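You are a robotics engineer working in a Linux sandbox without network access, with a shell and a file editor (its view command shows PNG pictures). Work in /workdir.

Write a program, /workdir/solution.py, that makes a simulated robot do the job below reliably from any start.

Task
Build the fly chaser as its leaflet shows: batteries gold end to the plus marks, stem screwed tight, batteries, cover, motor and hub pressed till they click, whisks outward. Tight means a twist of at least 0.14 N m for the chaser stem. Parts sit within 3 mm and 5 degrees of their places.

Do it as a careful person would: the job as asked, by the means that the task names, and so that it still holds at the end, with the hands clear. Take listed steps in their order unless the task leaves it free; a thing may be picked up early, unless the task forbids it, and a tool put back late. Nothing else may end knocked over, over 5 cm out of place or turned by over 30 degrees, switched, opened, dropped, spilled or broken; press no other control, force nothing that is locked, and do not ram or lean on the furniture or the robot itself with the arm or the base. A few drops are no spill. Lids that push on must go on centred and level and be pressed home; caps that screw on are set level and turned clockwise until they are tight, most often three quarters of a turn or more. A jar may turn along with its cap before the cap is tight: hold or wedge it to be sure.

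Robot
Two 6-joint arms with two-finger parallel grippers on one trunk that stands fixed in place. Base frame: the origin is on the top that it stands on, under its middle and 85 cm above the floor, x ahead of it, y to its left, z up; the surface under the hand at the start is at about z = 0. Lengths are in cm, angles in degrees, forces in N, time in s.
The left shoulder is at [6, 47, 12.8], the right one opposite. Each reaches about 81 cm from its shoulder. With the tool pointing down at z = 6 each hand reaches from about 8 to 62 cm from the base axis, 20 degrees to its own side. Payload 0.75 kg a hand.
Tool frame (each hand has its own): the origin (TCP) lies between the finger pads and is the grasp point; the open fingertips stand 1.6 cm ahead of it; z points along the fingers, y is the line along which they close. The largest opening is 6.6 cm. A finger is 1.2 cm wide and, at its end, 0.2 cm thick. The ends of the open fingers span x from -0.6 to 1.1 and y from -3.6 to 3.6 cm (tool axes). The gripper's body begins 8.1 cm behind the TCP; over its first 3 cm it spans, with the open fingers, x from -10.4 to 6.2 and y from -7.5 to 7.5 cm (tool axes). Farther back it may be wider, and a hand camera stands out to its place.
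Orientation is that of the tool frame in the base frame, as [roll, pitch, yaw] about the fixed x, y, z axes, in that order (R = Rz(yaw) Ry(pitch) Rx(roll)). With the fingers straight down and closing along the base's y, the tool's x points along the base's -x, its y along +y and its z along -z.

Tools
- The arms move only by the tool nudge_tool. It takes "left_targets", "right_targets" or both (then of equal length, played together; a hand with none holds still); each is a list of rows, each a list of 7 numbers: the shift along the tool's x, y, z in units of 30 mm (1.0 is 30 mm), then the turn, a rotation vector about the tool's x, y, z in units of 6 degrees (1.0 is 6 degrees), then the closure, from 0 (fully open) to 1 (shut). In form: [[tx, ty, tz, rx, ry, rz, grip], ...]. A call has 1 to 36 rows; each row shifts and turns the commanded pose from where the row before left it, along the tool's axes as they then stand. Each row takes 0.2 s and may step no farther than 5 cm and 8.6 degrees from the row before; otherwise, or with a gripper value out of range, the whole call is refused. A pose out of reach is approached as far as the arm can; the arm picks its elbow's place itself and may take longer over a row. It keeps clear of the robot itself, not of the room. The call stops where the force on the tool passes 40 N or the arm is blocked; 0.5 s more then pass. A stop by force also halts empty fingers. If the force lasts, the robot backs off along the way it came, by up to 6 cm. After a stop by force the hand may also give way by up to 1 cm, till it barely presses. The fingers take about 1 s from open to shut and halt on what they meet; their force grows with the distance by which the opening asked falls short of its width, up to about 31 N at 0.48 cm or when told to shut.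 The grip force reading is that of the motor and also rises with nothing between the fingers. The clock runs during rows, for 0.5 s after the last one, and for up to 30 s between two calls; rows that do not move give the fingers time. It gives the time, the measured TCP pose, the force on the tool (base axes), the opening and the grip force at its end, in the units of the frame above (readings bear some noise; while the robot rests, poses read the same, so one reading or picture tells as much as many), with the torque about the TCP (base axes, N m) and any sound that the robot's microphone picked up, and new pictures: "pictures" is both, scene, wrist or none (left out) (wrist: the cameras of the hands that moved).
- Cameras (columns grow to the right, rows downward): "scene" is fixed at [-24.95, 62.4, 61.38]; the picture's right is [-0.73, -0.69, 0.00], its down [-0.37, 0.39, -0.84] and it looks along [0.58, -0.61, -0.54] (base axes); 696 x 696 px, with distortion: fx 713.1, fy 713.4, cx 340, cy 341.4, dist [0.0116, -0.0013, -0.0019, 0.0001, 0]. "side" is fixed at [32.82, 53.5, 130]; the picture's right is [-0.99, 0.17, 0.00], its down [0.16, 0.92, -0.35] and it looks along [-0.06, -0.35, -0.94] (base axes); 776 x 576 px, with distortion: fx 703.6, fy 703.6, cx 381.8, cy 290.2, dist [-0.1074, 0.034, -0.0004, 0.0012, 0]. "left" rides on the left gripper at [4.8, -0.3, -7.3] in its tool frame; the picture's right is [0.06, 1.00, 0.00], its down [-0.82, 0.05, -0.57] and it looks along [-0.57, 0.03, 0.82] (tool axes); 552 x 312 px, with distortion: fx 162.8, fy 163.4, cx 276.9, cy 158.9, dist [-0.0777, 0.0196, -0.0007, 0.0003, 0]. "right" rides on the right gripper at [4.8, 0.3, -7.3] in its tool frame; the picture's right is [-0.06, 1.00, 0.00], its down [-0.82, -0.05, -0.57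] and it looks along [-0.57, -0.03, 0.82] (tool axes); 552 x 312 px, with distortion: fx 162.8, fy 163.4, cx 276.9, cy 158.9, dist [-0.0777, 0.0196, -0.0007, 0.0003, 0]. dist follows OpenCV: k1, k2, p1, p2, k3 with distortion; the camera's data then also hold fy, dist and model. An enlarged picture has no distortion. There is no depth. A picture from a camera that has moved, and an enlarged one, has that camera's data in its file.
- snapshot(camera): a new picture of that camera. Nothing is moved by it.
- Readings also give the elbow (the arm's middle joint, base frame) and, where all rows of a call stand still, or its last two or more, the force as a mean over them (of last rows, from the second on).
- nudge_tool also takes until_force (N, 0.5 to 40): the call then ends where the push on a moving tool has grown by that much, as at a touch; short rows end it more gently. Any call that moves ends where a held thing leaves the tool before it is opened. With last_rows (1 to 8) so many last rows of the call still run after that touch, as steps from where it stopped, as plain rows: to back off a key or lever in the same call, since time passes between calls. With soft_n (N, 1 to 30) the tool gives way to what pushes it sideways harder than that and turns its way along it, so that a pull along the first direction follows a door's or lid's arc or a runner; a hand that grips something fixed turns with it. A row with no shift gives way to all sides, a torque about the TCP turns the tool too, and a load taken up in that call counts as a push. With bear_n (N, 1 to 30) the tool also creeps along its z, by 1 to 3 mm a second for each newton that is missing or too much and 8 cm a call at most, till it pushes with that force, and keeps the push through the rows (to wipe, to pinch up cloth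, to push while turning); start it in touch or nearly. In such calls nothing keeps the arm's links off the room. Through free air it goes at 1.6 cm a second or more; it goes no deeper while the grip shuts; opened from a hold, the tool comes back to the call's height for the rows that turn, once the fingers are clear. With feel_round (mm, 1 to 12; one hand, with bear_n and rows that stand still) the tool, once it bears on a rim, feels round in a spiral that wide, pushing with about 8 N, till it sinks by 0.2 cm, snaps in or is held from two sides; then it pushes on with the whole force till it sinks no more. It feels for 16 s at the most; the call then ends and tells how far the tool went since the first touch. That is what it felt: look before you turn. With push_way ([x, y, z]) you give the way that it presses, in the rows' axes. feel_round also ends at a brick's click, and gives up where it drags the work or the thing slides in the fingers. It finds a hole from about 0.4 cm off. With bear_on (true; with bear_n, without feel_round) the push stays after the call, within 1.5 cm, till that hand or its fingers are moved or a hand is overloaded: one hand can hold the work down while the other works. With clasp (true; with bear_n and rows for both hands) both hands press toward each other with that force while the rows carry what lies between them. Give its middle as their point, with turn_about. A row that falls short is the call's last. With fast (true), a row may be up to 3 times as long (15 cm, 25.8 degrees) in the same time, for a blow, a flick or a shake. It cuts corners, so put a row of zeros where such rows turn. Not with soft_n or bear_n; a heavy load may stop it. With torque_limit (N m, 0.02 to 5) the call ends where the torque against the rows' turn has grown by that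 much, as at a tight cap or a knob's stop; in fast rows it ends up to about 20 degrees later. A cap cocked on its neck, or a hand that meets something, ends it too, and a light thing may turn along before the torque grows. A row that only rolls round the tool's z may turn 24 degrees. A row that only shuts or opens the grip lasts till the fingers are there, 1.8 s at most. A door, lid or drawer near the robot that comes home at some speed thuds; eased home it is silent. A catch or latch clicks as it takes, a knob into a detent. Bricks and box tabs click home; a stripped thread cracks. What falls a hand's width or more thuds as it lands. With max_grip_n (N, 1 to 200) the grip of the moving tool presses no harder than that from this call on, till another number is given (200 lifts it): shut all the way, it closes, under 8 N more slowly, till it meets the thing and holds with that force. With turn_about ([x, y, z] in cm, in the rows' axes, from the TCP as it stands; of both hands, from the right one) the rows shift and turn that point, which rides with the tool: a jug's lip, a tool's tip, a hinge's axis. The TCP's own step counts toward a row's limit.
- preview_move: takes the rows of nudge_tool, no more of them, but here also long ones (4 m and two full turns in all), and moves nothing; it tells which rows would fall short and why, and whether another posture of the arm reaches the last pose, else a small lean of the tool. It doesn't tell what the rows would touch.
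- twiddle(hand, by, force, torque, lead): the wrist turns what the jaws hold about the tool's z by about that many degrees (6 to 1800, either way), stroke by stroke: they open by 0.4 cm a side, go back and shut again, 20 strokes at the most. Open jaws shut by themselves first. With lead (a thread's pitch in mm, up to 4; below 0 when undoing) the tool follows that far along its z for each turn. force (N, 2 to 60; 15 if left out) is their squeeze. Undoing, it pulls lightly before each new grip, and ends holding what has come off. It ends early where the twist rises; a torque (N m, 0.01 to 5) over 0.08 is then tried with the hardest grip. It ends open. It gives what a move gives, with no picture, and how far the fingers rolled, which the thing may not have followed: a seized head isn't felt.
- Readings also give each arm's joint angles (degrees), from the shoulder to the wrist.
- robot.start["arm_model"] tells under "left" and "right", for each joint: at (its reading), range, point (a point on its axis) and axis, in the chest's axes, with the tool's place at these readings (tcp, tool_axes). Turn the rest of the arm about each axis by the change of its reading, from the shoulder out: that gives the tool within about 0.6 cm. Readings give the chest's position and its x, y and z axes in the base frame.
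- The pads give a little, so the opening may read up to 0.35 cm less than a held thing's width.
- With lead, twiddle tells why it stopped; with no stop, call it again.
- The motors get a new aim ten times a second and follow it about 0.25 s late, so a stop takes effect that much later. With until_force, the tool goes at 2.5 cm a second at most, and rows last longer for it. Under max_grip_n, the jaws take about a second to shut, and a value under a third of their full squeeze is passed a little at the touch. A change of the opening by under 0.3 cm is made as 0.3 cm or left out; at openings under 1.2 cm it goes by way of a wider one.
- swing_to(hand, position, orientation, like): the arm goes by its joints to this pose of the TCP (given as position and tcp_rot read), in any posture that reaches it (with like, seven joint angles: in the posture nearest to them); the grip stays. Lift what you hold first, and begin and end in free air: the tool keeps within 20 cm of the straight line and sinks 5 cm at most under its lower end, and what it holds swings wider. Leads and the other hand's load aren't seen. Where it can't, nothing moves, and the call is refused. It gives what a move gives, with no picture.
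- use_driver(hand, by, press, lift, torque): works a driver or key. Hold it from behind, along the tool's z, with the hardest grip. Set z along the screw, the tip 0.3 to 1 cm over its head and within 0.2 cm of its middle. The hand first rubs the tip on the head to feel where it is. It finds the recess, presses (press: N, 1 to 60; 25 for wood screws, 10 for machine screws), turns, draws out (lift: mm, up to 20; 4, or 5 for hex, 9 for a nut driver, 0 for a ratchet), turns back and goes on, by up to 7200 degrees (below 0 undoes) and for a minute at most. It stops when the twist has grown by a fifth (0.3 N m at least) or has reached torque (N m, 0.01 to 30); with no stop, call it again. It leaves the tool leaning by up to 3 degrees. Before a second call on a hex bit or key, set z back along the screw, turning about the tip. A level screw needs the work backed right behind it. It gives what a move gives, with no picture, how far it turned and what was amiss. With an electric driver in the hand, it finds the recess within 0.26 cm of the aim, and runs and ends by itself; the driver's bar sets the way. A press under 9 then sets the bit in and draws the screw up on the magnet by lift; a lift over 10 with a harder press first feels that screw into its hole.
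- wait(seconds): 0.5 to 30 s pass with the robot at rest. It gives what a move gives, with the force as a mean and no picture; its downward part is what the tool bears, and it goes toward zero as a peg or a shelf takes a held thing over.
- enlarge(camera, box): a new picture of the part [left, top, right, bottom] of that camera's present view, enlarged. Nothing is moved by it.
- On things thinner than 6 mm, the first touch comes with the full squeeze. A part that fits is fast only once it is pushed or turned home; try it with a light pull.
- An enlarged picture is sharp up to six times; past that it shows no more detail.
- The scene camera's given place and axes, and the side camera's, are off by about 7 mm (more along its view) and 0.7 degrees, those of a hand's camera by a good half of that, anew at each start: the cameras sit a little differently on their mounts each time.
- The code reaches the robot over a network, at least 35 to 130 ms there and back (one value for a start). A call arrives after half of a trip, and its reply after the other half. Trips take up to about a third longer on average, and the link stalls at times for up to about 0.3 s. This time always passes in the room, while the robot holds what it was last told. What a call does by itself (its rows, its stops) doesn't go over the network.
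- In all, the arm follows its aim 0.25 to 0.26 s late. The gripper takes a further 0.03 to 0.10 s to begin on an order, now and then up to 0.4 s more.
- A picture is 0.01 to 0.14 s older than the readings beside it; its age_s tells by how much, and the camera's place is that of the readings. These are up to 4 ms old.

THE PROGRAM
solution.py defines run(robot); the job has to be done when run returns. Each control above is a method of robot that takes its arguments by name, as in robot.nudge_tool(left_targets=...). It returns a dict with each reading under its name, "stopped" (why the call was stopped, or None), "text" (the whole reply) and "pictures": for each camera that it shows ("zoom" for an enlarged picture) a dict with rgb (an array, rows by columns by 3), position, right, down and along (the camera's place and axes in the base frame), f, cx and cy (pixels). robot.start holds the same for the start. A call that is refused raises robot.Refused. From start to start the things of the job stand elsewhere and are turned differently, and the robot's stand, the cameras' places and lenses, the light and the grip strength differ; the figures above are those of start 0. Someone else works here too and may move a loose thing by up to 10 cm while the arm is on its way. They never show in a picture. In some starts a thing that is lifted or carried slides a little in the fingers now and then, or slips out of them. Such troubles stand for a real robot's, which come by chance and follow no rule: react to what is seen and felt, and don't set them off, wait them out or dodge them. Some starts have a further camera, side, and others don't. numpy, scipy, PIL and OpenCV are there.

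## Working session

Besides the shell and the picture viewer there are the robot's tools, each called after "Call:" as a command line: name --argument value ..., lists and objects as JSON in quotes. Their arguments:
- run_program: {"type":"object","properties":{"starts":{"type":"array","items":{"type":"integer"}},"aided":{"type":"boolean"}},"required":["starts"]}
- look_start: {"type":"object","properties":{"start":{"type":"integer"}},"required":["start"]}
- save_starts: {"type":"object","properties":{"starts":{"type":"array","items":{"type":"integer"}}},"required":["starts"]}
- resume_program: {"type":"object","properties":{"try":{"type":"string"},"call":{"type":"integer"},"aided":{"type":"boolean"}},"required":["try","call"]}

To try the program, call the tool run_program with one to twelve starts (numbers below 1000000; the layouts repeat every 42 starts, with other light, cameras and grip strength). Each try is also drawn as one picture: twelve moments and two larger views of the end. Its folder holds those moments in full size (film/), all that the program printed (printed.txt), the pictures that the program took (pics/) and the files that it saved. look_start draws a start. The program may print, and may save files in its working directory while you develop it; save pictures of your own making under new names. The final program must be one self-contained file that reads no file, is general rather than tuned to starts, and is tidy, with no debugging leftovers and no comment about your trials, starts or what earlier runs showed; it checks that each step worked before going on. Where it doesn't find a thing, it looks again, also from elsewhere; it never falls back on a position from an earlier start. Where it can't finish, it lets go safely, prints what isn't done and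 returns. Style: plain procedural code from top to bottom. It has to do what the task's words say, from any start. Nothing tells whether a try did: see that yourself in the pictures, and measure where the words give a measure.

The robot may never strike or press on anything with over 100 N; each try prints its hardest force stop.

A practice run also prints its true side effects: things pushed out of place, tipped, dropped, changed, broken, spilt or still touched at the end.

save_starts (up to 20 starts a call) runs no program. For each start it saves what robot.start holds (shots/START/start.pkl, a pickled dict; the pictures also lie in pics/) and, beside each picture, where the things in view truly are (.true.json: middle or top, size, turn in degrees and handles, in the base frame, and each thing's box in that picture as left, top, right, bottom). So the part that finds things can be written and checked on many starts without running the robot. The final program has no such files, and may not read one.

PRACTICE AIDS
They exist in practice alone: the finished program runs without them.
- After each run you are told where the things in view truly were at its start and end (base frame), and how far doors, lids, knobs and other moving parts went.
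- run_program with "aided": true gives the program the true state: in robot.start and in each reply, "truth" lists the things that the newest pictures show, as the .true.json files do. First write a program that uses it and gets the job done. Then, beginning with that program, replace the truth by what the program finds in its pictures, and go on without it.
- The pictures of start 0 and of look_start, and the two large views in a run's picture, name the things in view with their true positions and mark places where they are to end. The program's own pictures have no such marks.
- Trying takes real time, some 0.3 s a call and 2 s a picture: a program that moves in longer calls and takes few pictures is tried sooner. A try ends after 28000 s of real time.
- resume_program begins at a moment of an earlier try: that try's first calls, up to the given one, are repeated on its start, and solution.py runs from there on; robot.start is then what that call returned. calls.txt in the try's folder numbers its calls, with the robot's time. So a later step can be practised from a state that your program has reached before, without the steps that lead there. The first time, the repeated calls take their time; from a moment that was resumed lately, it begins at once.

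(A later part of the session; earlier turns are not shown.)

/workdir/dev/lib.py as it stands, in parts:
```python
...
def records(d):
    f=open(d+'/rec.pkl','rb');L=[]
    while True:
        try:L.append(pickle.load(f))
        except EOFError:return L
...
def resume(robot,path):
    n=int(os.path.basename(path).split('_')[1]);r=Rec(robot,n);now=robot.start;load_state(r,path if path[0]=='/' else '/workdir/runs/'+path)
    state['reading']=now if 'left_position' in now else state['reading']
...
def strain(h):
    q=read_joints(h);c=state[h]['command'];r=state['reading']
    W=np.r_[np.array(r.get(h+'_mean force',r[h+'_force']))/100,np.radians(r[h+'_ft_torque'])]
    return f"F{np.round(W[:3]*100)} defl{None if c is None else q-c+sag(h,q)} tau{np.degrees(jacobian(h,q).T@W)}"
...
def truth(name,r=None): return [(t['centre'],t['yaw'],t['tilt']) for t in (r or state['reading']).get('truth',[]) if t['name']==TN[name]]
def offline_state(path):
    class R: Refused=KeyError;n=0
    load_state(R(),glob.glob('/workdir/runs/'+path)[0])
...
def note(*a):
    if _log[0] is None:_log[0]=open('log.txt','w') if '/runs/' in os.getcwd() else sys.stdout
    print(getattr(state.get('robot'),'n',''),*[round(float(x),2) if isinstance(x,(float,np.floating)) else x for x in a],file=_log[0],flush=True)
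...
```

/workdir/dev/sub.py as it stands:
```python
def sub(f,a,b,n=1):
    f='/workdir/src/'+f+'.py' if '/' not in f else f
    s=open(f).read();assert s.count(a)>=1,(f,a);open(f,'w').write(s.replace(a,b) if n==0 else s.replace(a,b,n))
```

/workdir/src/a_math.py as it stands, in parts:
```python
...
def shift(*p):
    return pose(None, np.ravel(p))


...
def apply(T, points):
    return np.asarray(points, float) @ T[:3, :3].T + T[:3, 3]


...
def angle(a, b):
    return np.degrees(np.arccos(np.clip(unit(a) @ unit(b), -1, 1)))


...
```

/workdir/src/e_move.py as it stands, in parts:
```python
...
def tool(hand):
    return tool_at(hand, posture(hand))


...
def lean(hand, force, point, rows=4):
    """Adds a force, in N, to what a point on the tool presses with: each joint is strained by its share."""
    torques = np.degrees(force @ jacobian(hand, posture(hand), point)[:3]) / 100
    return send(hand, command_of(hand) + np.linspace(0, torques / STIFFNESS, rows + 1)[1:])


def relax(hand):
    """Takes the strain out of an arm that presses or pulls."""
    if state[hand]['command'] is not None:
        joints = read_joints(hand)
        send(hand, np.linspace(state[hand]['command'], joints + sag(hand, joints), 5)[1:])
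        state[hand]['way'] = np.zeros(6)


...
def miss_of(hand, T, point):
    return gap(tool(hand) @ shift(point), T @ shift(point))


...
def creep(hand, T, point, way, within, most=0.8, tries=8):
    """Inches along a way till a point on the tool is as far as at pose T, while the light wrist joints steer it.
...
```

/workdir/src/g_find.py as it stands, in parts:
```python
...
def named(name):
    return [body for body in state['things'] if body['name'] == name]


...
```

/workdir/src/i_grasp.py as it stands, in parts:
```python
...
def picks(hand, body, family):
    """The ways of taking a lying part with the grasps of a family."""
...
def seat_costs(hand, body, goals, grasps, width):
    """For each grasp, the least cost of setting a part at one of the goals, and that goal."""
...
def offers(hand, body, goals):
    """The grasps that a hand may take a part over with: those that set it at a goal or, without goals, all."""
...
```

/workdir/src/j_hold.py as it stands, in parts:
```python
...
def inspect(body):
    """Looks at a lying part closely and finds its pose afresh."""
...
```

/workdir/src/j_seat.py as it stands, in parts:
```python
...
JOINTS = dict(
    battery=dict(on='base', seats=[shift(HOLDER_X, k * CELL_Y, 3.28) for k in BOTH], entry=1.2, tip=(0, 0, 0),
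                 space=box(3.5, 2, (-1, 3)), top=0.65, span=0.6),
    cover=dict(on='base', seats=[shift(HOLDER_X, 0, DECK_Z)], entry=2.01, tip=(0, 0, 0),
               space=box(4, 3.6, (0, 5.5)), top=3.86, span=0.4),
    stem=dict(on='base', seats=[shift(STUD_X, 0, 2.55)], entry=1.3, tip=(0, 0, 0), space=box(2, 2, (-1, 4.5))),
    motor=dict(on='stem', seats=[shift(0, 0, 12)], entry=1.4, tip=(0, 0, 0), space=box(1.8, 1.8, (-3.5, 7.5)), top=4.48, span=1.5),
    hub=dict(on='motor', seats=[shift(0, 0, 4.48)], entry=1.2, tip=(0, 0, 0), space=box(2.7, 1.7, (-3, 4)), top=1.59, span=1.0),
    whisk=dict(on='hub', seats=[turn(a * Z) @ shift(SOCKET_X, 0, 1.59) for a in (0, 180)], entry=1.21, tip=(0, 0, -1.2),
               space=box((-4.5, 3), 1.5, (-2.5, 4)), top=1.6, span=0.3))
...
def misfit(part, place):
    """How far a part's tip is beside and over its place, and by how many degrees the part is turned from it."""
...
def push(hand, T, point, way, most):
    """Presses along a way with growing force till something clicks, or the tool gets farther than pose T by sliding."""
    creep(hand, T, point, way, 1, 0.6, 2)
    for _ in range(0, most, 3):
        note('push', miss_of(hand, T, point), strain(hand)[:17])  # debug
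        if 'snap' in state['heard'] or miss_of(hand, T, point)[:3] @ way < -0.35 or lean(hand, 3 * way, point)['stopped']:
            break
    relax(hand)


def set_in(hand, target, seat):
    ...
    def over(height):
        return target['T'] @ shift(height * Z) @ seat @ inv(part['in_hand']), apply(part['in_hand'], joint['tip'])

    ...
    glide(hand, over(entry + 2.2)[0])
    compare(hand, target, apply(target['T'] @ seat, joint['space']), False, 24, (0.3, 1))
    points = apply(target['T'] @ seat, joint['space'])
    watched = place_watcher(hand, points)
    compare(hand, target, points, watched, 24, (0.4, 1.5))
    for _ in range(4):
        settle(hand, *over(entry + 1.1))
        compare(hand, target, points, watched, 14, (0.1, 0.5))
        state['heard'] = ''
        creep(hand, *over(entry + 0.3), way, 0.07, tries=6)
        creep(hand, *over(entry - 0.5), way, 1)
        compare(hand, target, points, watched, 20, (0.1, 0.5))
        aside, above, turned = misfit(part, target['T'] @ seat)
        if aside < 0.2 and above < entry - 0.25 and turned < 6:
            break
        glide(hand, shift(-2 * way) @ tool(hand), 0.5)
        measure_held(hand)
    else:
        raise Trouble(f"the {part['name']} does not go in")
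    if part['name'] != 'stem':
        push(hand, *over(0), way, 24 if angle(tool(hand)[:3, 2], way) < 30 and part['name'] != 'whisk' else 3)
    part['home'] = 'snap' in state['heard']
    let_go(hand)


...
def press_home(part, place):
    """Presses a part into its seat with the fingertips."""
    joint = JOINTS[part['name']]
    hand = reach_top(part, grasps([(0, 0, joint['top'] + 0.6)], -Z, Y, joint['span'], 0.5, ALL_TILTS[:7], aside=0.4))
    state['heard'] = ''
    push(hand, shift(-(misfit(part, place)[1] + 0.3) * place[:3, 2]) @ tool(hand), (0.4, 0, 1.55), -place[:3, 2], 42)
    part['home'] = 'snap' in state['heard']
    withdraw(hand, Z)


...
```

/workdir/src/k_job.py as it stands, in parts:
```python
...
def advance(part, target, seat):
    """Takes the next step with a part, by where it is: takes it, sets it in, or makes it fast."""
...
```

```bash
cd /workdir; sed -n '/^165 HOME/,$p' runs/045_start24/log.txt | cut -c1-200; sed -n '166,183p;226,251p' runs/045_start24/calls.txt | awk '{printf "%s %s %s | ", $1,$2,$4}'; cat > dev/tru.py <<'E'
exec(open('/workdir/dev/lib.py').read())
d=glob.glob(f'/workdir/runs/{sys.argv[1]}*')[0];L=records(d);last=None
n0=int(open(d+'/calls.txt').read().split('\n')[-2].split()[0])-len(L)+1
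for n,(nm,k,r) in enumerate(L):
    if isinstance(r,str) or not int(sys.argv[3])<=n+n0<=int(sys.argv[4]):continue
    t=truth(sys.argv[2],r)
    if t and t!=last:print(n+n0,t);last=t
E
python dev/tru.py 045_start13 motor 520 1452
```

```text
165 HOME battery [([33.9, 43.6, 0.7], -172.0, 132), ([32.0, 7.1, 4.1], 100.0, 11)]
175 battery  m0.87 d[ 0.41 -0.58  0.32] yaw -1 tilt 17/132
175 misfit [ 35.7  -10.87  -3.62] 88.56
175 plan left 10.41 [-0.2   0.    1.08] [ 0.  0. -1.] 0.8
178 nudge_tool {'stopped': 'stopped in row 7 (left hand): the force on the tool passed its limit at 42 N (the readings'}
180 hover 0.89 [-0.04 -0.04  0.2  -3.24 -1.12 -0.11]
181 nudge_tool {'stopped': 'stopped in row 8 (left hand): the force on the tool passed its limit at 47 N (the readings'}
182 TROUBLE the robot refused: row 1 steps farther than a row can; nothing moved
224 chaser 0.52 [-0.12 -0.01 -0.14 -0.79 -0.86 -0.6 ]
224 again whisk[39. 27.  3.]0.77 whisk[33. 27.  3.]0.55 battery[34. 43.  1.]0.87 motor[ 40. -24.   3.]0.77 hub[ 32. -25.   2.]0.60 cover[ 30. -13.   3.]0.63 stem[37. -9.  8.]0.54
233 battery  m0.85 d[ 0.42 -0.59  0.35] yaw -1 tilt 24/132
233 misfit [ 35.77 -10.66  -3.04] 89.14
233 plan left 12.2 [-0.2   0.    1.08] [ 0.  0. -1.] 0.8
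239 hover 0.87 [-0.07 -0.06  0.13 -2.62 -0.01 -0.06]
243 creep 195:-6,0 106:-11,0 26:-6,-1 [-0.1   0.03 -0.06]
243 at [ 0.03 -0.02  0.06 -0.54 -1.91 -2.75]
244 shut 1.3 33.0
247 held 0.8 [ 0.   -0.01  0.    2.41 -0.23  1.43]
248 swing_to {'stopped': 'stopped (left hand): the held thing left the tool; the commanded pose is now the measured ', 'heard': 'thud'}
166 168.3 swing_to | 167 169.8 swing_to | 168 171.0 nudge_tool | 169 172.5 swing_to | 170 173.9 swing_to | 171 175.0 wait | 172 175.1 enlarge | 173 177.0 swing_to | 174 178.1 wait | 175 178.2 enlarge | 176 180.7 nudge_tool | 177 183.2 swing_to | 178 185.3 nudge_tool | 179 186.5 wait | 180 186.6 enlarge | 181 188.8 nudge_tool | 182 190.4 nudge_tool | 183 192.1 swing_to | 226 228.0 nudge_tool | 227 230.5 swing_to | 228 231.6 wait | 229 231.7 enlarge | 230 234.2 swing_to | 231 235.3 wait | 232 235.4 enlarge | 233 238.2 nudge_tool | 234 241.5 swing_to | 235 242.8 swing_to | 236 243.8 nudge_tool | 237 244.9 wait | 238 245.0 enlarge | 239 246.1 nudge_tool | 240 247.0 nudge_tool | 241 247.8 nudge_tool | 242 248.6 nudge_tool | 243 249.6 nudge_tool | 244 251.1 nudge_tool | 245 252.2 wait | 246 252.3 enlarge | 247 256.0 swing_to | 248 257.0 nudge_tool | 249 258.4 swing_to | 250 259.8 swing_to | 520 [([34.6, 9.0, 19.7], -5.0, 1)]
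521 [([34.7, 9.0, 19.5], -5.0, 1)]
522 [([34.6, 9.1, 19.2], -5.0, 1)]
523 [([34.6, 9.1, 19.1], -5.0, 2)]
524 [([34.6, 9.2, 19.1], -5.0, 2)]
528 [([34.6, 9.2, 19.1], -4.0, 2)]
529 [([34.6, 9.2, 18.9], -5.0, 2)]
530 [([34.6, 9.2, 18.8], -5.0, 3)]
532 [([34.6, 9.3, 18.8], -5.0, 4)]
533 [([34.6, 9.3, 18.7], -5.0, 4)]
534 [([34.6, 9.3, 18.6], -4.0, 5)]
535 [([34.6, 9.3, 18.6], -5.0, 5)]
562 [([34.6, 9.3, 18.6], -5.0, 4)]
563 [([34.6, 9.3, 18.6], -5.0, 5)]
564 [([34.6, 9.3, 18.6], -4.0, 6)]
565 [([34.6, 9.3, 18.4], -4.0, 6)]
1440 [([34.8, 9.0, 18.3], -5.0, 2)]
```

```bash
cd /workdir; awk '$1>=505 && $1<=567' runs/045_start13/log.txt | cut -c1-170; grep -E "^1440" runs/045_start13/log.txt | cut -c1-250; for s in 13 31 2; do grep -B1 -A1 "'snap'" runs/045_start$s/log.txt | grep push | cut -c1-100; done
```

```text
510 cmp 0.83 0.55 held [-0.01  0.02 -0.04 -0.67 -0.44 -0.25] on [ 0.01  0.19 -0.06  0.72 -0.12 -0.28]
514 cmp 0.82 0.54 held [ 0.01 -0.01 -0.02 -0.19 -0.06  0.05] on [ 0.01 -0.01  0.03  0.03  0.07  0.02]
519 creep 97:-1,-19 58:-12,-18 7:-8,-18 -15:-6,-10 -9:5,-9 [-0.01  0.03  0.16]
523 creep 64:-2,3 68:2,9 42:-9,12 15:1,8 [ 0.01  0.05 -0.03]
526 cmp 0.8 0.59 held [-0.   -0.01  0.02 -0.03  0.61  0.23] on [ 0.01 -0.02  0.06 -0.04 -0.03  0.  ]
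526 misfit [0.02 0.01 0.87] 2.31
533 creep 87:1,2 84:0,0 83:0,-1 65:-4,-6 54:-1,-4 54:-1,-4 52:-3,-8 [-0.03 -0.07 -0.46]
533 push [-0.03 -0.07 -0.46  2.28  2.2  -0.28] F[-1. -2.  8.] de
547 motor    m0.66 d[-12.2   31.88  16.87] yaw -176 tilt 5/99
547 misfit [ 0.08 -0.01  0.37] 4.88
552 hover 0.57 [-0.03 -0.06  0.07 -1.    0.66  1.9 ]
556 creep 181:7,1 76:6,-2 16:-1,-10 [-0.06 -0.06 -0.05]
556 at [ 0.06  0.06  0.05 -0.02 -0.12  0.31]
556 misfit [ 0.05 -0.08  0.44] 5.35
563 creep 74:0,0 49:2,1 49:1,2 50:0,1 50:0,2 49:-2,2 50:-3,3 [ 0.01 -0.05 -0.48]
563 push [ 0.01 -0.05 -0.48  1.    0.77 -0.04] F[-3.  3.  7.] de
564 push [ 0.03 -0.08 -0.45  1.23  0.59 -0.16] F[ 3. -4. 17.] de
565 nudge_tool {'heard': 'snap'}
565 push [ 0.02 -0.07 -0.16  0.88  0.33 -0.17] F[ 3. -5. 18.] de
567 HOME motor [([34.6, 9.3, 18.4], -4.0, 6)]
1440 swing_to {'stopped': 'stopped (left hand): the force on the tool passed its limit at 50 N (the readings are from'}
1440 TROUBLE the left arm was stopped on its way
198 push [ 0.08  0.03 -0.07  1.19 -0.02  0.24] F[ 3. -7.  6.] de
199 push [ 0.05  0.02 -0.05  1.21  0.09  0.19] F[-1.  2.  8.] de
334 push [-0.07 -0.08 -0.1  -0.7   0.98 -0.1 ] F[ 0.  1. 26.] de
335 push [-0.05 -0.04 -0.03 -0.58  0.93 -0.1 ] F[ 4.  7. 31.] de
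564 push [ 0.03 -0.08 -0.45  1.23  0.59 -0.16] F[ 3. -4. 17.] de
565 push [ 0.02 -0.07 -0.16  0.88  0.33 -0.17] F[ 3. -5. 18.] de
165 push [ 0.04 -0.02 -0.05  1.19  0.98 -0.04] F[ 1.  0. 11.] de
166 push [ 0.05  0.01 -0.06  1.3   0.95 -0.08] F[-3.  6. 13.] de
225 push [-0.    0.   -0.02  2.2   0.63  0.21] F[-1.  3.  9.] de
226 push [-0.    0.   -0.02  2.13  0.59  0.21] F[-2.  4. 14.] de
468 push [-0.06  0.11 -0.04  0.07  0.72  0.13] F[-0. -2. 23.] de
469 push [-0.01  0.08  0.03 -0.    0.66  0.15] F[ 2. -4. 28.] de
686 push [-0.03 -0.09 -0.95  1.68  0.9  -0.28] F[ 2. -2. 21.] de
687 push [-0.02 -0.07 -0.62  1.29  0.53 -0.3 ] F[ 2. -4. 23.] de
492 push [-0.01  0.12  0.03  1.09 -0.   -0.79] F[ 1. -4. 10.] de
493 push [ 0.02  0.09  0.04  1.02 -0.09 -0.76] F[-1. -1. 18.] de
```

```bash
cd /workdir; python - <<'E'
exec(open('/workdir/dev/sub.py').read())
sub('j_seat',"""    if part['name'] != 'stem':
        push(hand, *over(0), way, 24 if angle(tool(hand)[:3, 2], way) < 30 and part['name'] != 'whisk' else 3)
""","""    creep(hand, *over(joint['rests']), way, 1, 0.5, 2)
    if part['name'] in ('battery', 'cover') and angle(tool(hand)[:3, 2], way) < 30:
        push(hand, *over(0), way, 24)
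    relax(hand)
""")
sub('j_seat',"""    creep(hand, T, point, way, 1, 0.6, 2)
    for _ in range(0, most, 3):
        note('push', miss_of(hand, T, point), strain(hand)[:17])  # debug
        if 'snap' in state['heard'] or miss_of(hand, T, point)[:3] @ way < -0.35 or lean(hand, 3 * way, point)['stopped']:
            break
    relax(hand)
""","""    creep(hand, T, point, way, 0.06, 0.4, 4)
    for _ in range(0, most, 3):
        note('push', miss_of(hand, T, point), strain(hand)[:17], truth('motor'))  # debug
        if 'snap' in state['heard'] or miss_of(hand, T, point)[:3] @ way < -0.35 or lean(hand, 3 * way, point)['stopped']:
            break
""")
sub('j_seat',"""    push(hand, shift(-(misfit(part, place)[1] + 0.3) * place[:3, 2]) @ tool(hand), (0.4, 0, 1.55), -place[:3, 2], 42)
    part['home'] = 'snap' in state['heard']
""","""    top, way, tip = joint['top'] * Z, -place[:3, 2], (0.4, 0, 1.55)
    creep(hand, shift(0.4 * way) @ tool(hand), tip, way, 1, 0.3, 1)
    push(hand, shift(apply(place, top) - apply(part['T'], top) + 0.3 * way) @ T, tip, way, 42)
    part['home'] = 'snap' in state['heard']
    relax(hand)
""")
sub('j_seat',"""    state['heard'] = ''
    top, way""","""    state['heard'], T = '', tool(hand)
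    top, way""")
for a,b in (("entry=1.2, tip=(0, 0, 0),\n","entry=1.2, rests=0.2, tip=(0, 0, 0),\n"),("entry=2.01,","entry=2.01, rests=0.2,"),("entry=1.3,","entry=1.3, rests=0.65,"),("entry=1.4,","entry=1.4, rests=0.45,"),("entry=1.2, tip","entry=1.2, rests=0.2, tip"),("entry=1.21,","entry=1.21, rests=0,")):sub('j_seat',a,b)
E
cat > solution.py <<'E'
exec(open('/workdir/dev/lib.py').read())
def run(robot):
    resume(robot,glob.glob('/workdir/runs/045_start13/ck_0567*')[0])
    m=named('motor')[0];st=named('stem')[0];seat=JOINTS['motor']['seats'][0]
    for k in range(2):
        m['home']=False
        advance(m,st,seat);note(truth('motor'))
    inspect(m);misfit(m,st['T']@seat);note(truth('motor'))
E
python - <<'E'
exec(open('dev/lib.py').read())
offline_state('045_start31/ck_0689*')
hub=named('hub')[0];mo=named('motor')[0];G=[mo['T']@JOINTS['hub']['seats'][0]]
print(mo['T'],named('base')[0]['T'])
f=GRASPS['hub'][0]
for h in HANDS:print(h,seat_costs(h,hub,G,f['poses'],f['width'])[0],[len(picks(h,hub,x)) for x in GRASPS['hub']])
print(len(offers('left',hub,G)))
E
```

```text
[[-0.61 -0.79  0.05 30.53]
 [ 0.79 -0.61 -0.03  9.92]
 [ 0.05  0.03  1.   16.12]
 [ 0.    0.    0.    1.  ]] [[-0.77 -0.64 -0.01 34.16]
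 [ 0.64 -0.77 -0.    7.05]
 [-0.   -0.01  1.    0.78]
 [ 0.    0.    0.    1.  ]]
left [1.16 1.16 0.93 0.93 0.97  inf 0.6   inf  inf 0.97  inf 0.6  1.29  inf 0.82  inf  inf 1.29  inf 0.82 1.8   inf  inf 1.8 ] [0, 0, 0, 0, 0, 0]
right [inf inf inf inf inf inf inf inf inf inf inf inf inf inf inf inf inf inf inf inf inf inf inf inf] [24, 0, 0, 0, 0, 0]
28
```

Call:
resume_program --try "045_start13" --call 567 --aided true

```text
start 13: the program ran to its end; ended at 716 s after 71 calls; force stops 2, the hardest at 40 N; side effects: none; picture: runs/046_start13/film.png
truly, at the start (base frame, cm): fly chaser base middle [31.3, 5.8, 2.9], turned 44.0 degrees; pink fly whisk middle [32.5, 22.9, 2.4], turned -54.0 degrees; pink fly whisk middle [44.4, 27.4, 0.8], turned -63.0 degrees; chaser battery middle [21.6, 30.1, 1.5], turned 128.0 degrees; chaser battery middle [23.9, 38.7, 1.2], turned -57.0 degrees; battery cover middle [23.1, -8.9, 2.8], turned 28.0 degrees; chaser stem middle [37.7, -9.0, 7.5], turned 90.0 degrees; motor head middle [46.4, -22.7, 1.9], turned -51.0 degrees; red rotor hub middle [32.2, -11.6, 1.6], turned -120.0 degrees; small parts board middle [32.2, 6.0, 1.6], turned -90.0 degrees; market dial scale pan middle [61.2, 28.4, 20.3], slid to 0.0 (shut 0.0, open 1.6); label printer print button middle [51.0, 44.5, 7.8], slid to -0.0 (shut 0.0, open 0.2); cookie can lid middle [26.6, 43.6, 0.2], turned 90.0 degrees; fly chaser leaflet middle [58.0, -4.5, 13.3], turned -90.0 degrees; market dial scale middle [60.9, 28.5, 8.5], turned -93.0 degrees; label printer roll cover middle [58.3, 47.0, 10.4], turned to -0.0 degrees (shut 0.0, open 100.0)
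truly, at the end (base frame, cm): fly chaser base middle [31.4, 5.8, 2.9], turned 44.0 degrees; pink fly whisk middle [32.5, 23.0, 2.4], turned -54.0 degrees; pink fly whisk middle [44.4, 27.4, 0.8], turned -63.0 degrees; chaser battery middle [30.3, 2.6, 4.1], turned 44.0 degrees; chaser battery middle [28.1, 4.9, 4.1], turned 44.0 degrees; battery cover middle [29.2, 3.7, 5.0], turned 44.0 degrees; chaser stem middle [34.7, 9.0, 10.1], turned 92.0 degrees; motor head middle [34.7, 9.0, 18.3], turned -4.0 degrees; red rotor hub middle [32.2, -11.5, 1.6], turned -120.0 degrees; small parts board middle [32.2, 6.1, 1.6], turned -90.0 degrees; order card middle [28.0, -32.0, 0.0], turned -90.0 degrees; wafer rolls bag middle [32.0, -48.9, 1.3]; fly chaser leaflet middle [58.0, -4.5, 13.3], turned -90.0 degrees; impulse bag sealer press arm middle [55.0, -41.4, 13.2], turned to -24.0 degrees (shut -24.0, open 0.0); market dial scale pan middle [61.2, 28.4, 20.3], slid to 0.0 (shut 0.0, open 1.6); market dial scale middle [60.9, 28.5, 8.5], turned -93.0 degrees
truly, parts that move: market dial scale pan slides from 0 (shut) to 16 (open) mm: 0 at the start, 0 to 0 on the way, 0 at the end; label printer print button slides from 0 (shut) to 2 (open) mm: -0 at the start, -0 to -0 on the way, -0 at the end; label printer roll cover turns from 0 (shut) to 100 (open) degrees: -0 at the start, -0 to -0 on the way, -0 at the end; impulse bag sealer press arm turns from -24 (shut) to 0 (open) degrees: -24 at the start, -24 to -24 on the way, -24 at the end; impulse bag sealer film dial turns from 0 (shut) to 90 (open) degrees: 0 at the start, 0 to 0 on the way, 0 at the end
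```

```bash
cd /workdir; cut -c1-170 runs/046_start13/log.txt
```

```text
574 motor    m0.65 d[-12.18  31.87  16.57] yaw 166 tilt 7/99
574 misfit [ 0.   -0.05  0.09] 7.1
579 hover 0.47 [-0.05  0.05  0.08  0.1   0.19 -0.84]
585 creep 192:-1,1 188:-4,6 85:6,-4 24:5,-9 10:-5,1 [-0.05  0.03  0.07]
585 at [ 0.05 -0.02 -0.07 -0.07 -0.05 -0.1 ]
589 creep 40:0,0 28:-1,-1 27:-5,6 26:-5,6 [-0.06  0.06 -0.26]
596 creep 30:19,-44 31:16,-40 31:8,-20 29:8,-12 29:6,-11 29:6,-10 29:5,-10 [ 0.02 -0.07 -0.3 ]
596 push [ 0.02 -0.07 -0.3   2.88  1.83 -0.16] F[ 1.  1. 26.] de [([34.7, 9.0, 18.3], -4.0, 0)]
597 push [ 0.03 -0.08 -0.29  3.28  1.99 -0.23] F[-1.  3. 28.] de [([34.7, 9.0, 18.2], -4.0, 0)]
598 push [ 0.03 -0.07 -0.28  3.34  2.03 -0.23] F[-2.  1. 32.] de [([34.7, 9.0, 18.2], -4.0, 0)]
599 push [ 0.02 -0.06 -0.27  3.34  2.03 -0.23] F[ 1.  1. 37.] de [([34.7, 9.0, 18.2], -4.0, 0)]
600 push [ 0.03 -0.08 -0.27  3.32  2.04 -0.14] F[-2.  3. 37.] de [([34.7, 9.0, 18.2], -4.0, 0)]
601 nudge_tool {'stopped': 'stopped in row 3 (left hand): the force on the tool passed its limit at 40 N (the readings'}
602 [([34.7, 9.0, 18.3], -4.0, 0)]
609 motor    m0.68 d[-12.04  31.61  16.46] yaw -125 tilt 1/99
609 misfit [ 0.03 -0.01 -0.  ] 0.69
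614 hover 0.62 [-0.   -0.05  0.07 -0.33  1.32  2.79]
618 creep 196:15,7 44:2,-11 8:-4,-1 [-0.09  0.04  0.18]
618 at [ 0.09 -0.06 -0.18  0.99  0.34  0.14]
621 creep 40:0,0 39:-1,3 39:-2,3 [-0.02  0.03 -0.39]
628 creep 36:-10,7 35:-9,5 35:-7,4 35:-8,4 36:-8,3 37:-8,1 38:-7,-1 [-0.07  0.01 -0.38]
628 push [-0.07  0.01 -0.38  1.82  0.8  -0.27] F[ 6. -9. 29.] de [([34.7, 9.0, 18.2], -4.0, 0)]
629 push [-0.07 -0.01 -0.37  2.    0.84 -0.32] F[ 2. -4. 29.] de [([34.7, 9.1, 18.2], -4.0, 0)]
630 nudge_tool {'stopped': 'stopped in row 4 (left hand): the force on the tool passed its limit at 40 N (the readings'}
631 [([34.7, 9.0, 18.3], -4.0, 0)]
638 motor    m0.62 d[-12.02  31.57  16.42] yaw -49 tilt 1/99
638 misfit [ 0.02 -0.02 -0.04] 0.59
638 [([34.7, 9.0, 18.3], -4.0, 0)]
```

```bash
cd /workdir; ls; wc -l src/*.py dev/*.py; ls runs | tail -20
```

```text
dev
pics
runs
shots
solution.py
src
start0
    83 src/a_math.py
   140 src/b_shapes.py
   259 src/c_fit.py
   121 src/d_arm.py
   278 src/e_move.py
   167 src/f_look.py
   148 src/g_find.py
   106 src/h_room.py
   182 src/i_grasp.py
   184 src/j_hold.py
   170 src/j_seat.py
   146 src/k_job.py
    12 dev/aim.py
    15 dev/c1.py
    15 dev/c2.py
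    19 dev/c3.py
    15 dev/c4.py
    21 dev/cal1.py
    30 dev/cal2.py
    27 dev/cal3.py
    17 dev/crop.py
    13 dev/fr1.py
     2 dev/full.py
     6 dev/g1.py
    41 dev/g2.py
     5 dev/jr.py
    99 dev/k0.py
   142 dev/lib.py
     3 dev/lp.py
     6 dev/lp2.py
     7 dev/m.py
    33 dev/m_base.py
    55 dev/m_finger.py
    62 dev/m_parts.py
    47 dev/m_room.py
    35 dev/m_whisk.py
    17 dev/mont.py
     2 dev/off.py
     7 dev/p1.py
    14 dev/pl.py
     5 dev/r1.py
     8 dev/replay.py
    18 dev/sag.py
    81 dev/shapes_p.py
     8 dev/show.py
    27 dev/stiff.py
     3 dev/sub.py
     8 dev/t.py
    23 dev/t1.py
    20 dev/tab.py
    22 dev/tab2.py
     7 dev/tru.py
     4 dev/tw.py
     9 dev/v.py
  2994 total
033_start18
034_start18
035_start18
036_start18
037_start18
038_start18
039_start18
040_start18
041_start18
042_start18
043_start18
044_start13
044_start2
044_start24
044_start31
045_start13
045_start2
045_start24
045_start31
046_start13
```

```bash
cd /workdir; cat src/a_math.py src/b_shapes.py
```

```text
from contextlib import suppress
from itertools import islice, product

import cv2
import numpy as np
from scipy.sparse.csgraph import dijkstra
from scipy.spatial import ConvexHull
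from scipy.spatial.distance import cdist
from scipy.spatial.transform import Rotation

# ---------------------------------------------------------------------------
# Poses are 4 x 4 matrices; lengths are in cm and angles in degrees.
# ---------------------------------------------------------------------------

X, Y, Z = np.eye(3)


def rot(vector):
    return cv2.Rodrigues(np.radians(np.asarray(vector, float)))[0]


def rotvec(R):
    return np.degrees(Rotation.from_matrix(R[:3, :3]).as_rotvec())


def pose(R=None, p=(0, 0, 0)):
    T = np.eye(4)
    if R is not None:
        T[:3, :3] = R
    T[:3, 3] = p
    return T


def shift(*p):
    return pose(None, np.ravel(p))


def turn(vector):
    return pose(rot(vector))


def inv(T):
    return pose(T[:3, :3].T, -T[:3, :3].T @ T[:3, 3])


def apply(T, points):
    return np.asarray(points, float) @ T[:3, :3].T + T[:3, 3]


def norm(v):
    return np.linalg.norm(v, axis=-1)


def unit(v):
    return np.asarray(v, float) / (norm(v)[..., None] + 1e-12)


def angle(a, b):
    return np.degrees(np.arccos(np.clip(unit(a) @ unit(b), -1, 1)))


def heading(v):
    return np.degrees(np.arctan2(v[1], v[0]))


def frames(x, z):
    """The rotation, or the stack of them, with this z axis whose x axis is nearest to x."""
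    z = unit(z)
    y = unit(np.cross(z, x))
    return np.stack(np.broadcast_arrays(np.cross(y, z), y, z), -1)


def gap(A, B):
    """The shift and the turn, in world axes, that take pose A to pose B."""
    return np.r_[B[:3, 3] - A[:3, 3], rotvec(B[:3, :3] @ A[:3, :3].T)]


def moved(T, step):
    return pose(rot(step[3:]) @ T[:3, :3], T[:3, 3] + step[:3])


def ramp(v, low, high):
    return np.clip((v - low) / (high - low), 0, 1)


# ---------------------------------------------------------------------------
# Shapes: sets of painted convex solids.  Parts are drawn as they sit in the finished chaser.
# ---------------------------------------------------------------------------

NOTHING, HIDDEN, TEAL, RED, PINK, BLUE, GOLD, BLACK, WHITE, WOOD, HOLE, STEEL, GREEN, PAINTS = range(14)
PLAIN = (TEAL, RED, PINK, BLUE, BLACK, GREEN)
BOTH = (-1, 1)


def box(x, y, z, fillet=0.0):
    """The corners of a box; a single number stands for the span from minus it to it."""
    x, y, z = ((-v, v) if np.isscalar(v) else v for v in (x, y, z))
    corners = np.array([(a, b, c) for a in x for b in y for c in z], float)
    if not fillet:
        return corners
    signs = np.sign(corners - corners.mean(0))
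    ways = unit([w for w in np.ndindex(3, 3, 3) if max(w) == 2 and sum(w) != 3])
    return (corners[:, None] + fillet * signs[:, None] * (ways - 1)).reshape(-1, 3)


def lathe(profile, at=(0, 0), n=32):
    """The corners of a round solid about z, from pairs of radius and height."""
    a = np.arange(n) * 2 * np.pi / n
    return np.array([(at[0] + r * c, at[1] + r * s, z) for r, z in profile for c, s in zip(np.cos(a), np.sin(a))])


def along_x(corners):
    return corners[:, [2, 0, 1]]


def make_shape(solids):
    points, edges, sides, planes, balls = [], [], [], [], []
    for paint, corners in solids:
        hull = ConvexHull(corners)
        face, k = np.nonzero(hull.neighbors > np.arange(len(hull.neighbors))[:, None])
        normals = hull.equations[np.c_[face, hull.neighbors[face, k]], :3]
        bent = np.sum(normals[:, 0] * normals[:, 1], 1) < 0.99999
        edges.append(hull.simplices[face[:, None], (k[:, None] + [1, 2]) % 3][bent] + sum(map(len, points)))
        sides.append(normals[bent])
        points.append(corners)
        planes.append(np.unique(hull.equations.round(5), axis=0).astype(np.float32))
        middle = (corners.min(0) + corners.max(0)) / 2
        balls.append([*middle, norm(corners - middle).max()])
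    bounds = np.array([(corners.min(0), corners.max(0)) for corners in points], np.float32)
    points, edges, sides = map(np.concatenate, (points, edges, sides))
    skin = np.linspace(*points[edges.T], 16).reshape(-1, 3)
    skin = skin[np.unique(np.floor(skin / 1.1), axis=0, return_index=True)[1]]
    return dict(solids=solids, points=points, edges=edges, sides=sides, planes=planes, skin=np.c_[skin, np.full(len(skin), 0.3)],
                sharp=np.sum(sides[:, 0] * sides[:, 1], 1) < 0.75, balls=np.array(balls), bounds=bounds,
                paint=np.array([paint for paint, _ in solids]))


HOLDER_X, CELL_Y, STUD_X, DECK_Z, BOARD_Z = -3.0, 1.61, 4.68, 2.19, 0.8
SOCKET_X = 1.99


def base_solids():
    deck, stud = DECK_Z, (STUD_X, 0)
    solids = [(TEAL, box(7.3, 4.48, (0, deck), 0.26)),
              (BLACK, box((-6.3, 0.3), 2.71, (deck - 0.1, deck + 0.01))),
              (BLACK, lathe([(1.41, deck), (1.41, 2.44), (1.36, 2.49)], stud)),
              (STEEL, lathe([(0.375, 2.49), (0.375, 3.73), (0.275, 3.85)], stud, 16))]
    for j in BOTH:
        y = j * CELL_Y
        solids += [(BLACK, box((HOLDER_X + j * 3.13, HOLDER_X + j * 3.41), 3.0, (deck, 4.2))),
                   (GOLD, box((-2.88, -0.36), (y - 0.675, y + 0.675), (deck, deck + 0.02)))]
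        for k in BOTH:
            clip = (HOLDER_X + k * 1.5, HOLDER_X + k * 2.1)
            solids += [(BLACK, box((HOLDER_X + k * 1.22, HOLDER_X + k * 3.41), (j * 2.72, j * 3.0), (deck, 4.2))),
                       (BLACK, box(clip, (y - 0.8, y + 0.8), (deck, deck + 0.37))),
                       (STEEL, box((HOLDER_X + k * 2.67, HOLDER_X + k * 3.1), (y - 0.37, y + 0.37), (deck + 0.3, 3.76)))]
            solids += [(BLACK, box(clip, (y + i * 0.8, y + i * 0.95), (deck, deck + 1.2))) for i in BOTH]
    return solids


def hub_solids():
    solids = [(RED, lathe([(0.895, 0), (0.895, 1.59)])), (RED, box(2.0, 0.5, (0, 1.589))),
              (HOLE, lathe([(0.36, -0.005), (0.36, 1.595)], n=16))]
    for k in BOTH:
        solids += [(RED, box((k * 1.27, k * 2.7), 0.72, (0, 1.59))),
                   (HOLE, box((k * SOCKET_X - 0.415, k * SOCKET_X + 0.415), 0.415, (0.4, 1.595)))]
    return solids


def whisk_solids():
    rim = [(0.8, 0.51), (9.8, 1.39), (13.27, 1.23), (13.75, 1.03), (13.95, 0.55)]
    return [(BLACK, box(0.8, 0.7, (0, 1.6), 0.12)), (BLACK, box(0.4, 0.4, (-1.21, 0.2), 0.1)),
            (PINK, np.array([(x, k * y, z) for x, y in rim for k in BOTH for z in (0.91, 1.09)]))] + [
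        (STEEL, lathe([(r, 1.04), (r, 1.1)], (x, 0), 20)) for x, r in ((6.9, 0.59), (9.41, 0.79), (12.12, 0.89))]


def board_solids():
    solids = [(WOOD, box(11.45, 31, (0, BOARD_Z))), (WOOD, box((-2.2, 8.7), (18.15, 18.85), (BOARD_Z, 3.08)))]
    solids += [(WOOD, box((x - 0.68, x + 0.68), (27.37, 28.73), (BOARD_Z, 2.1))) for x in (0.03, 6.52)]
    for y in CRADLES:
        solids += [(WOOD, box((-8.35, -6.35), (y - 0.2, y + 0.2), (BOARD_Z, 1.1)))]
        solids += [(WOOD, box((-7.35 + k * 0.75, -7.35 + k * 1.0), (y - 0.2, y + 0.2), (BOARD_Z, 1.9))) for k in BOTH]
    return solids


def finger_solids(opening, paint):
    """The two fingers in the tool frame: first their wedges, then their heels."""
    wedge = np.array([(x, y, z) for x, z, ys in ((-0.1, 1.55, (0, 0.08)), (0.93, 1.47, (0, 0.08)),
                                                 (-1.78, -3, (0.46, 1.97)), (1.83, -3, (0.46, 1.97))) for y in ys])
    heel = np.array([(x, y, z) for x, z, out in ((-1.78, -3, 2.0), (1.9, -2.9, 2.3), (2.55, -3.9, 2.6), (2.75, -5, 2.8),
                                                 (1.9, -8, 3.4), (-1.6, -8, 3.2), (-2.7, -5, 2.8)) for y in (0.46, out)])
    return [(tint, (corners + [0, opening / 2, 0]) * [1, k, 1]) for tint, corners in ((paint, wedge), (HIDDEN, heel)) for k in BOTH]


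CRADLES = (14.3, 17.9, 23.3, 26.9)
SHAPES = {name: make_shape(solids) for name, solids in dict(
    base=base_solids(),
    battery=[(BLUE, along_x(lathe([(0.64, -2.5), (0.72, -2.42), (0.72, 0.66)], n=24))),
             (GOLD, along_x(lathe([(0.72, 0.66), (0.72, 2.28), (0.64, 2.36)], n=24))),
             (GOLD, along_x(lathe([(0.27, 2.36), (0.27, 2.5)], n=12)))],
    cover=[(WHITE, box(3.75, 3.37, (0, 2.31))), (WHITE, box(2.01, 0.66, (2.0, 3.86), 0.15))],
    stem=[(STEEL, lathe([(1.09, 0), (1.09, 12)])), (HOLE, lathe([(0.44, -0.005), (0.44, 1)], n=16)),
          (STEEL, lathe([(0.595, 12), (0.595, 13.15), (0.54, 13.31), (0.4, 13.4)], n=20))],
    motor=[(TEAL, lathe([(1.63, 0), (1.7, 0.07), (1.7, 2.98)])), (WHITE, lathe([(1.705, 2.98), (1.705, 3.6)])),
           (TEAL, lathe([(1.7, 3.6), (1.7, 4.13), (1.46, 4.48)])), (HOLE, lathe([(0.64, -0.005), (0.64, 1)], n=20)),
           (STEEL, lathe([(0.25, 4.48), (0.25, 5.53), (0.15, 5.68)], n=12))],
    hub=hub_solids(),
    whisk=whisk_solids(),
    board=board_solids(),
    leaflet=[(WHITE, np.array([(x + d, y, z) for x, z in ((-9.6, 0.75), (4.7, 26.5)) for y in (-21, 21) for d in (0, 0.15)]))],
    scale=[(GREEN, box((-6.9, 8.6), 8.25, (0, 17), 1.0)), (STEEL, box((-8.9, 10.0), 9.9, (19.9, 20.3))),
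           (WHITE, along_x(lathe([(7.6, -8.3), (7.6, -6.8)], (0, 8.5))))],
    printer=[(BLACK, box((-9.4, 5.7), 5.9, (0, 7.7), 0.3)), (BLACK, box((-15.7, -9.4), 3.95, (0, 3.05), 0.3)),
             (BLACK, box((-3.75, 5.7), 5.9, (7.7, 10.6), 0.6)), (WHITE, lathe([(1, 7.7), (1, 7.95)], (-7.3, -2.5), 12))],
    table=[(HIDDEN, box(150, 150, (-5, 0)))],
    trunk=[(HIDDEN, lathe([(5.6, 0), (5.6, 8)], n=12)),
           (HIDDEN, np.r_[lathe([(3, 8)], n=8), lathe([(3, 60)], (-18, 0), 8)])] + [
        (HIDDEN, lathe(profile, (6, 47 * k), 12)) for k in BOTH for profile in ([(11, 0), (11, 1)], [(7, 0), (7, 8), (5, 16)])],
).items()}


def make_body(name, T, **more):
    return dict(name=name, shape=SHAPES[name], T=T, **more)
```

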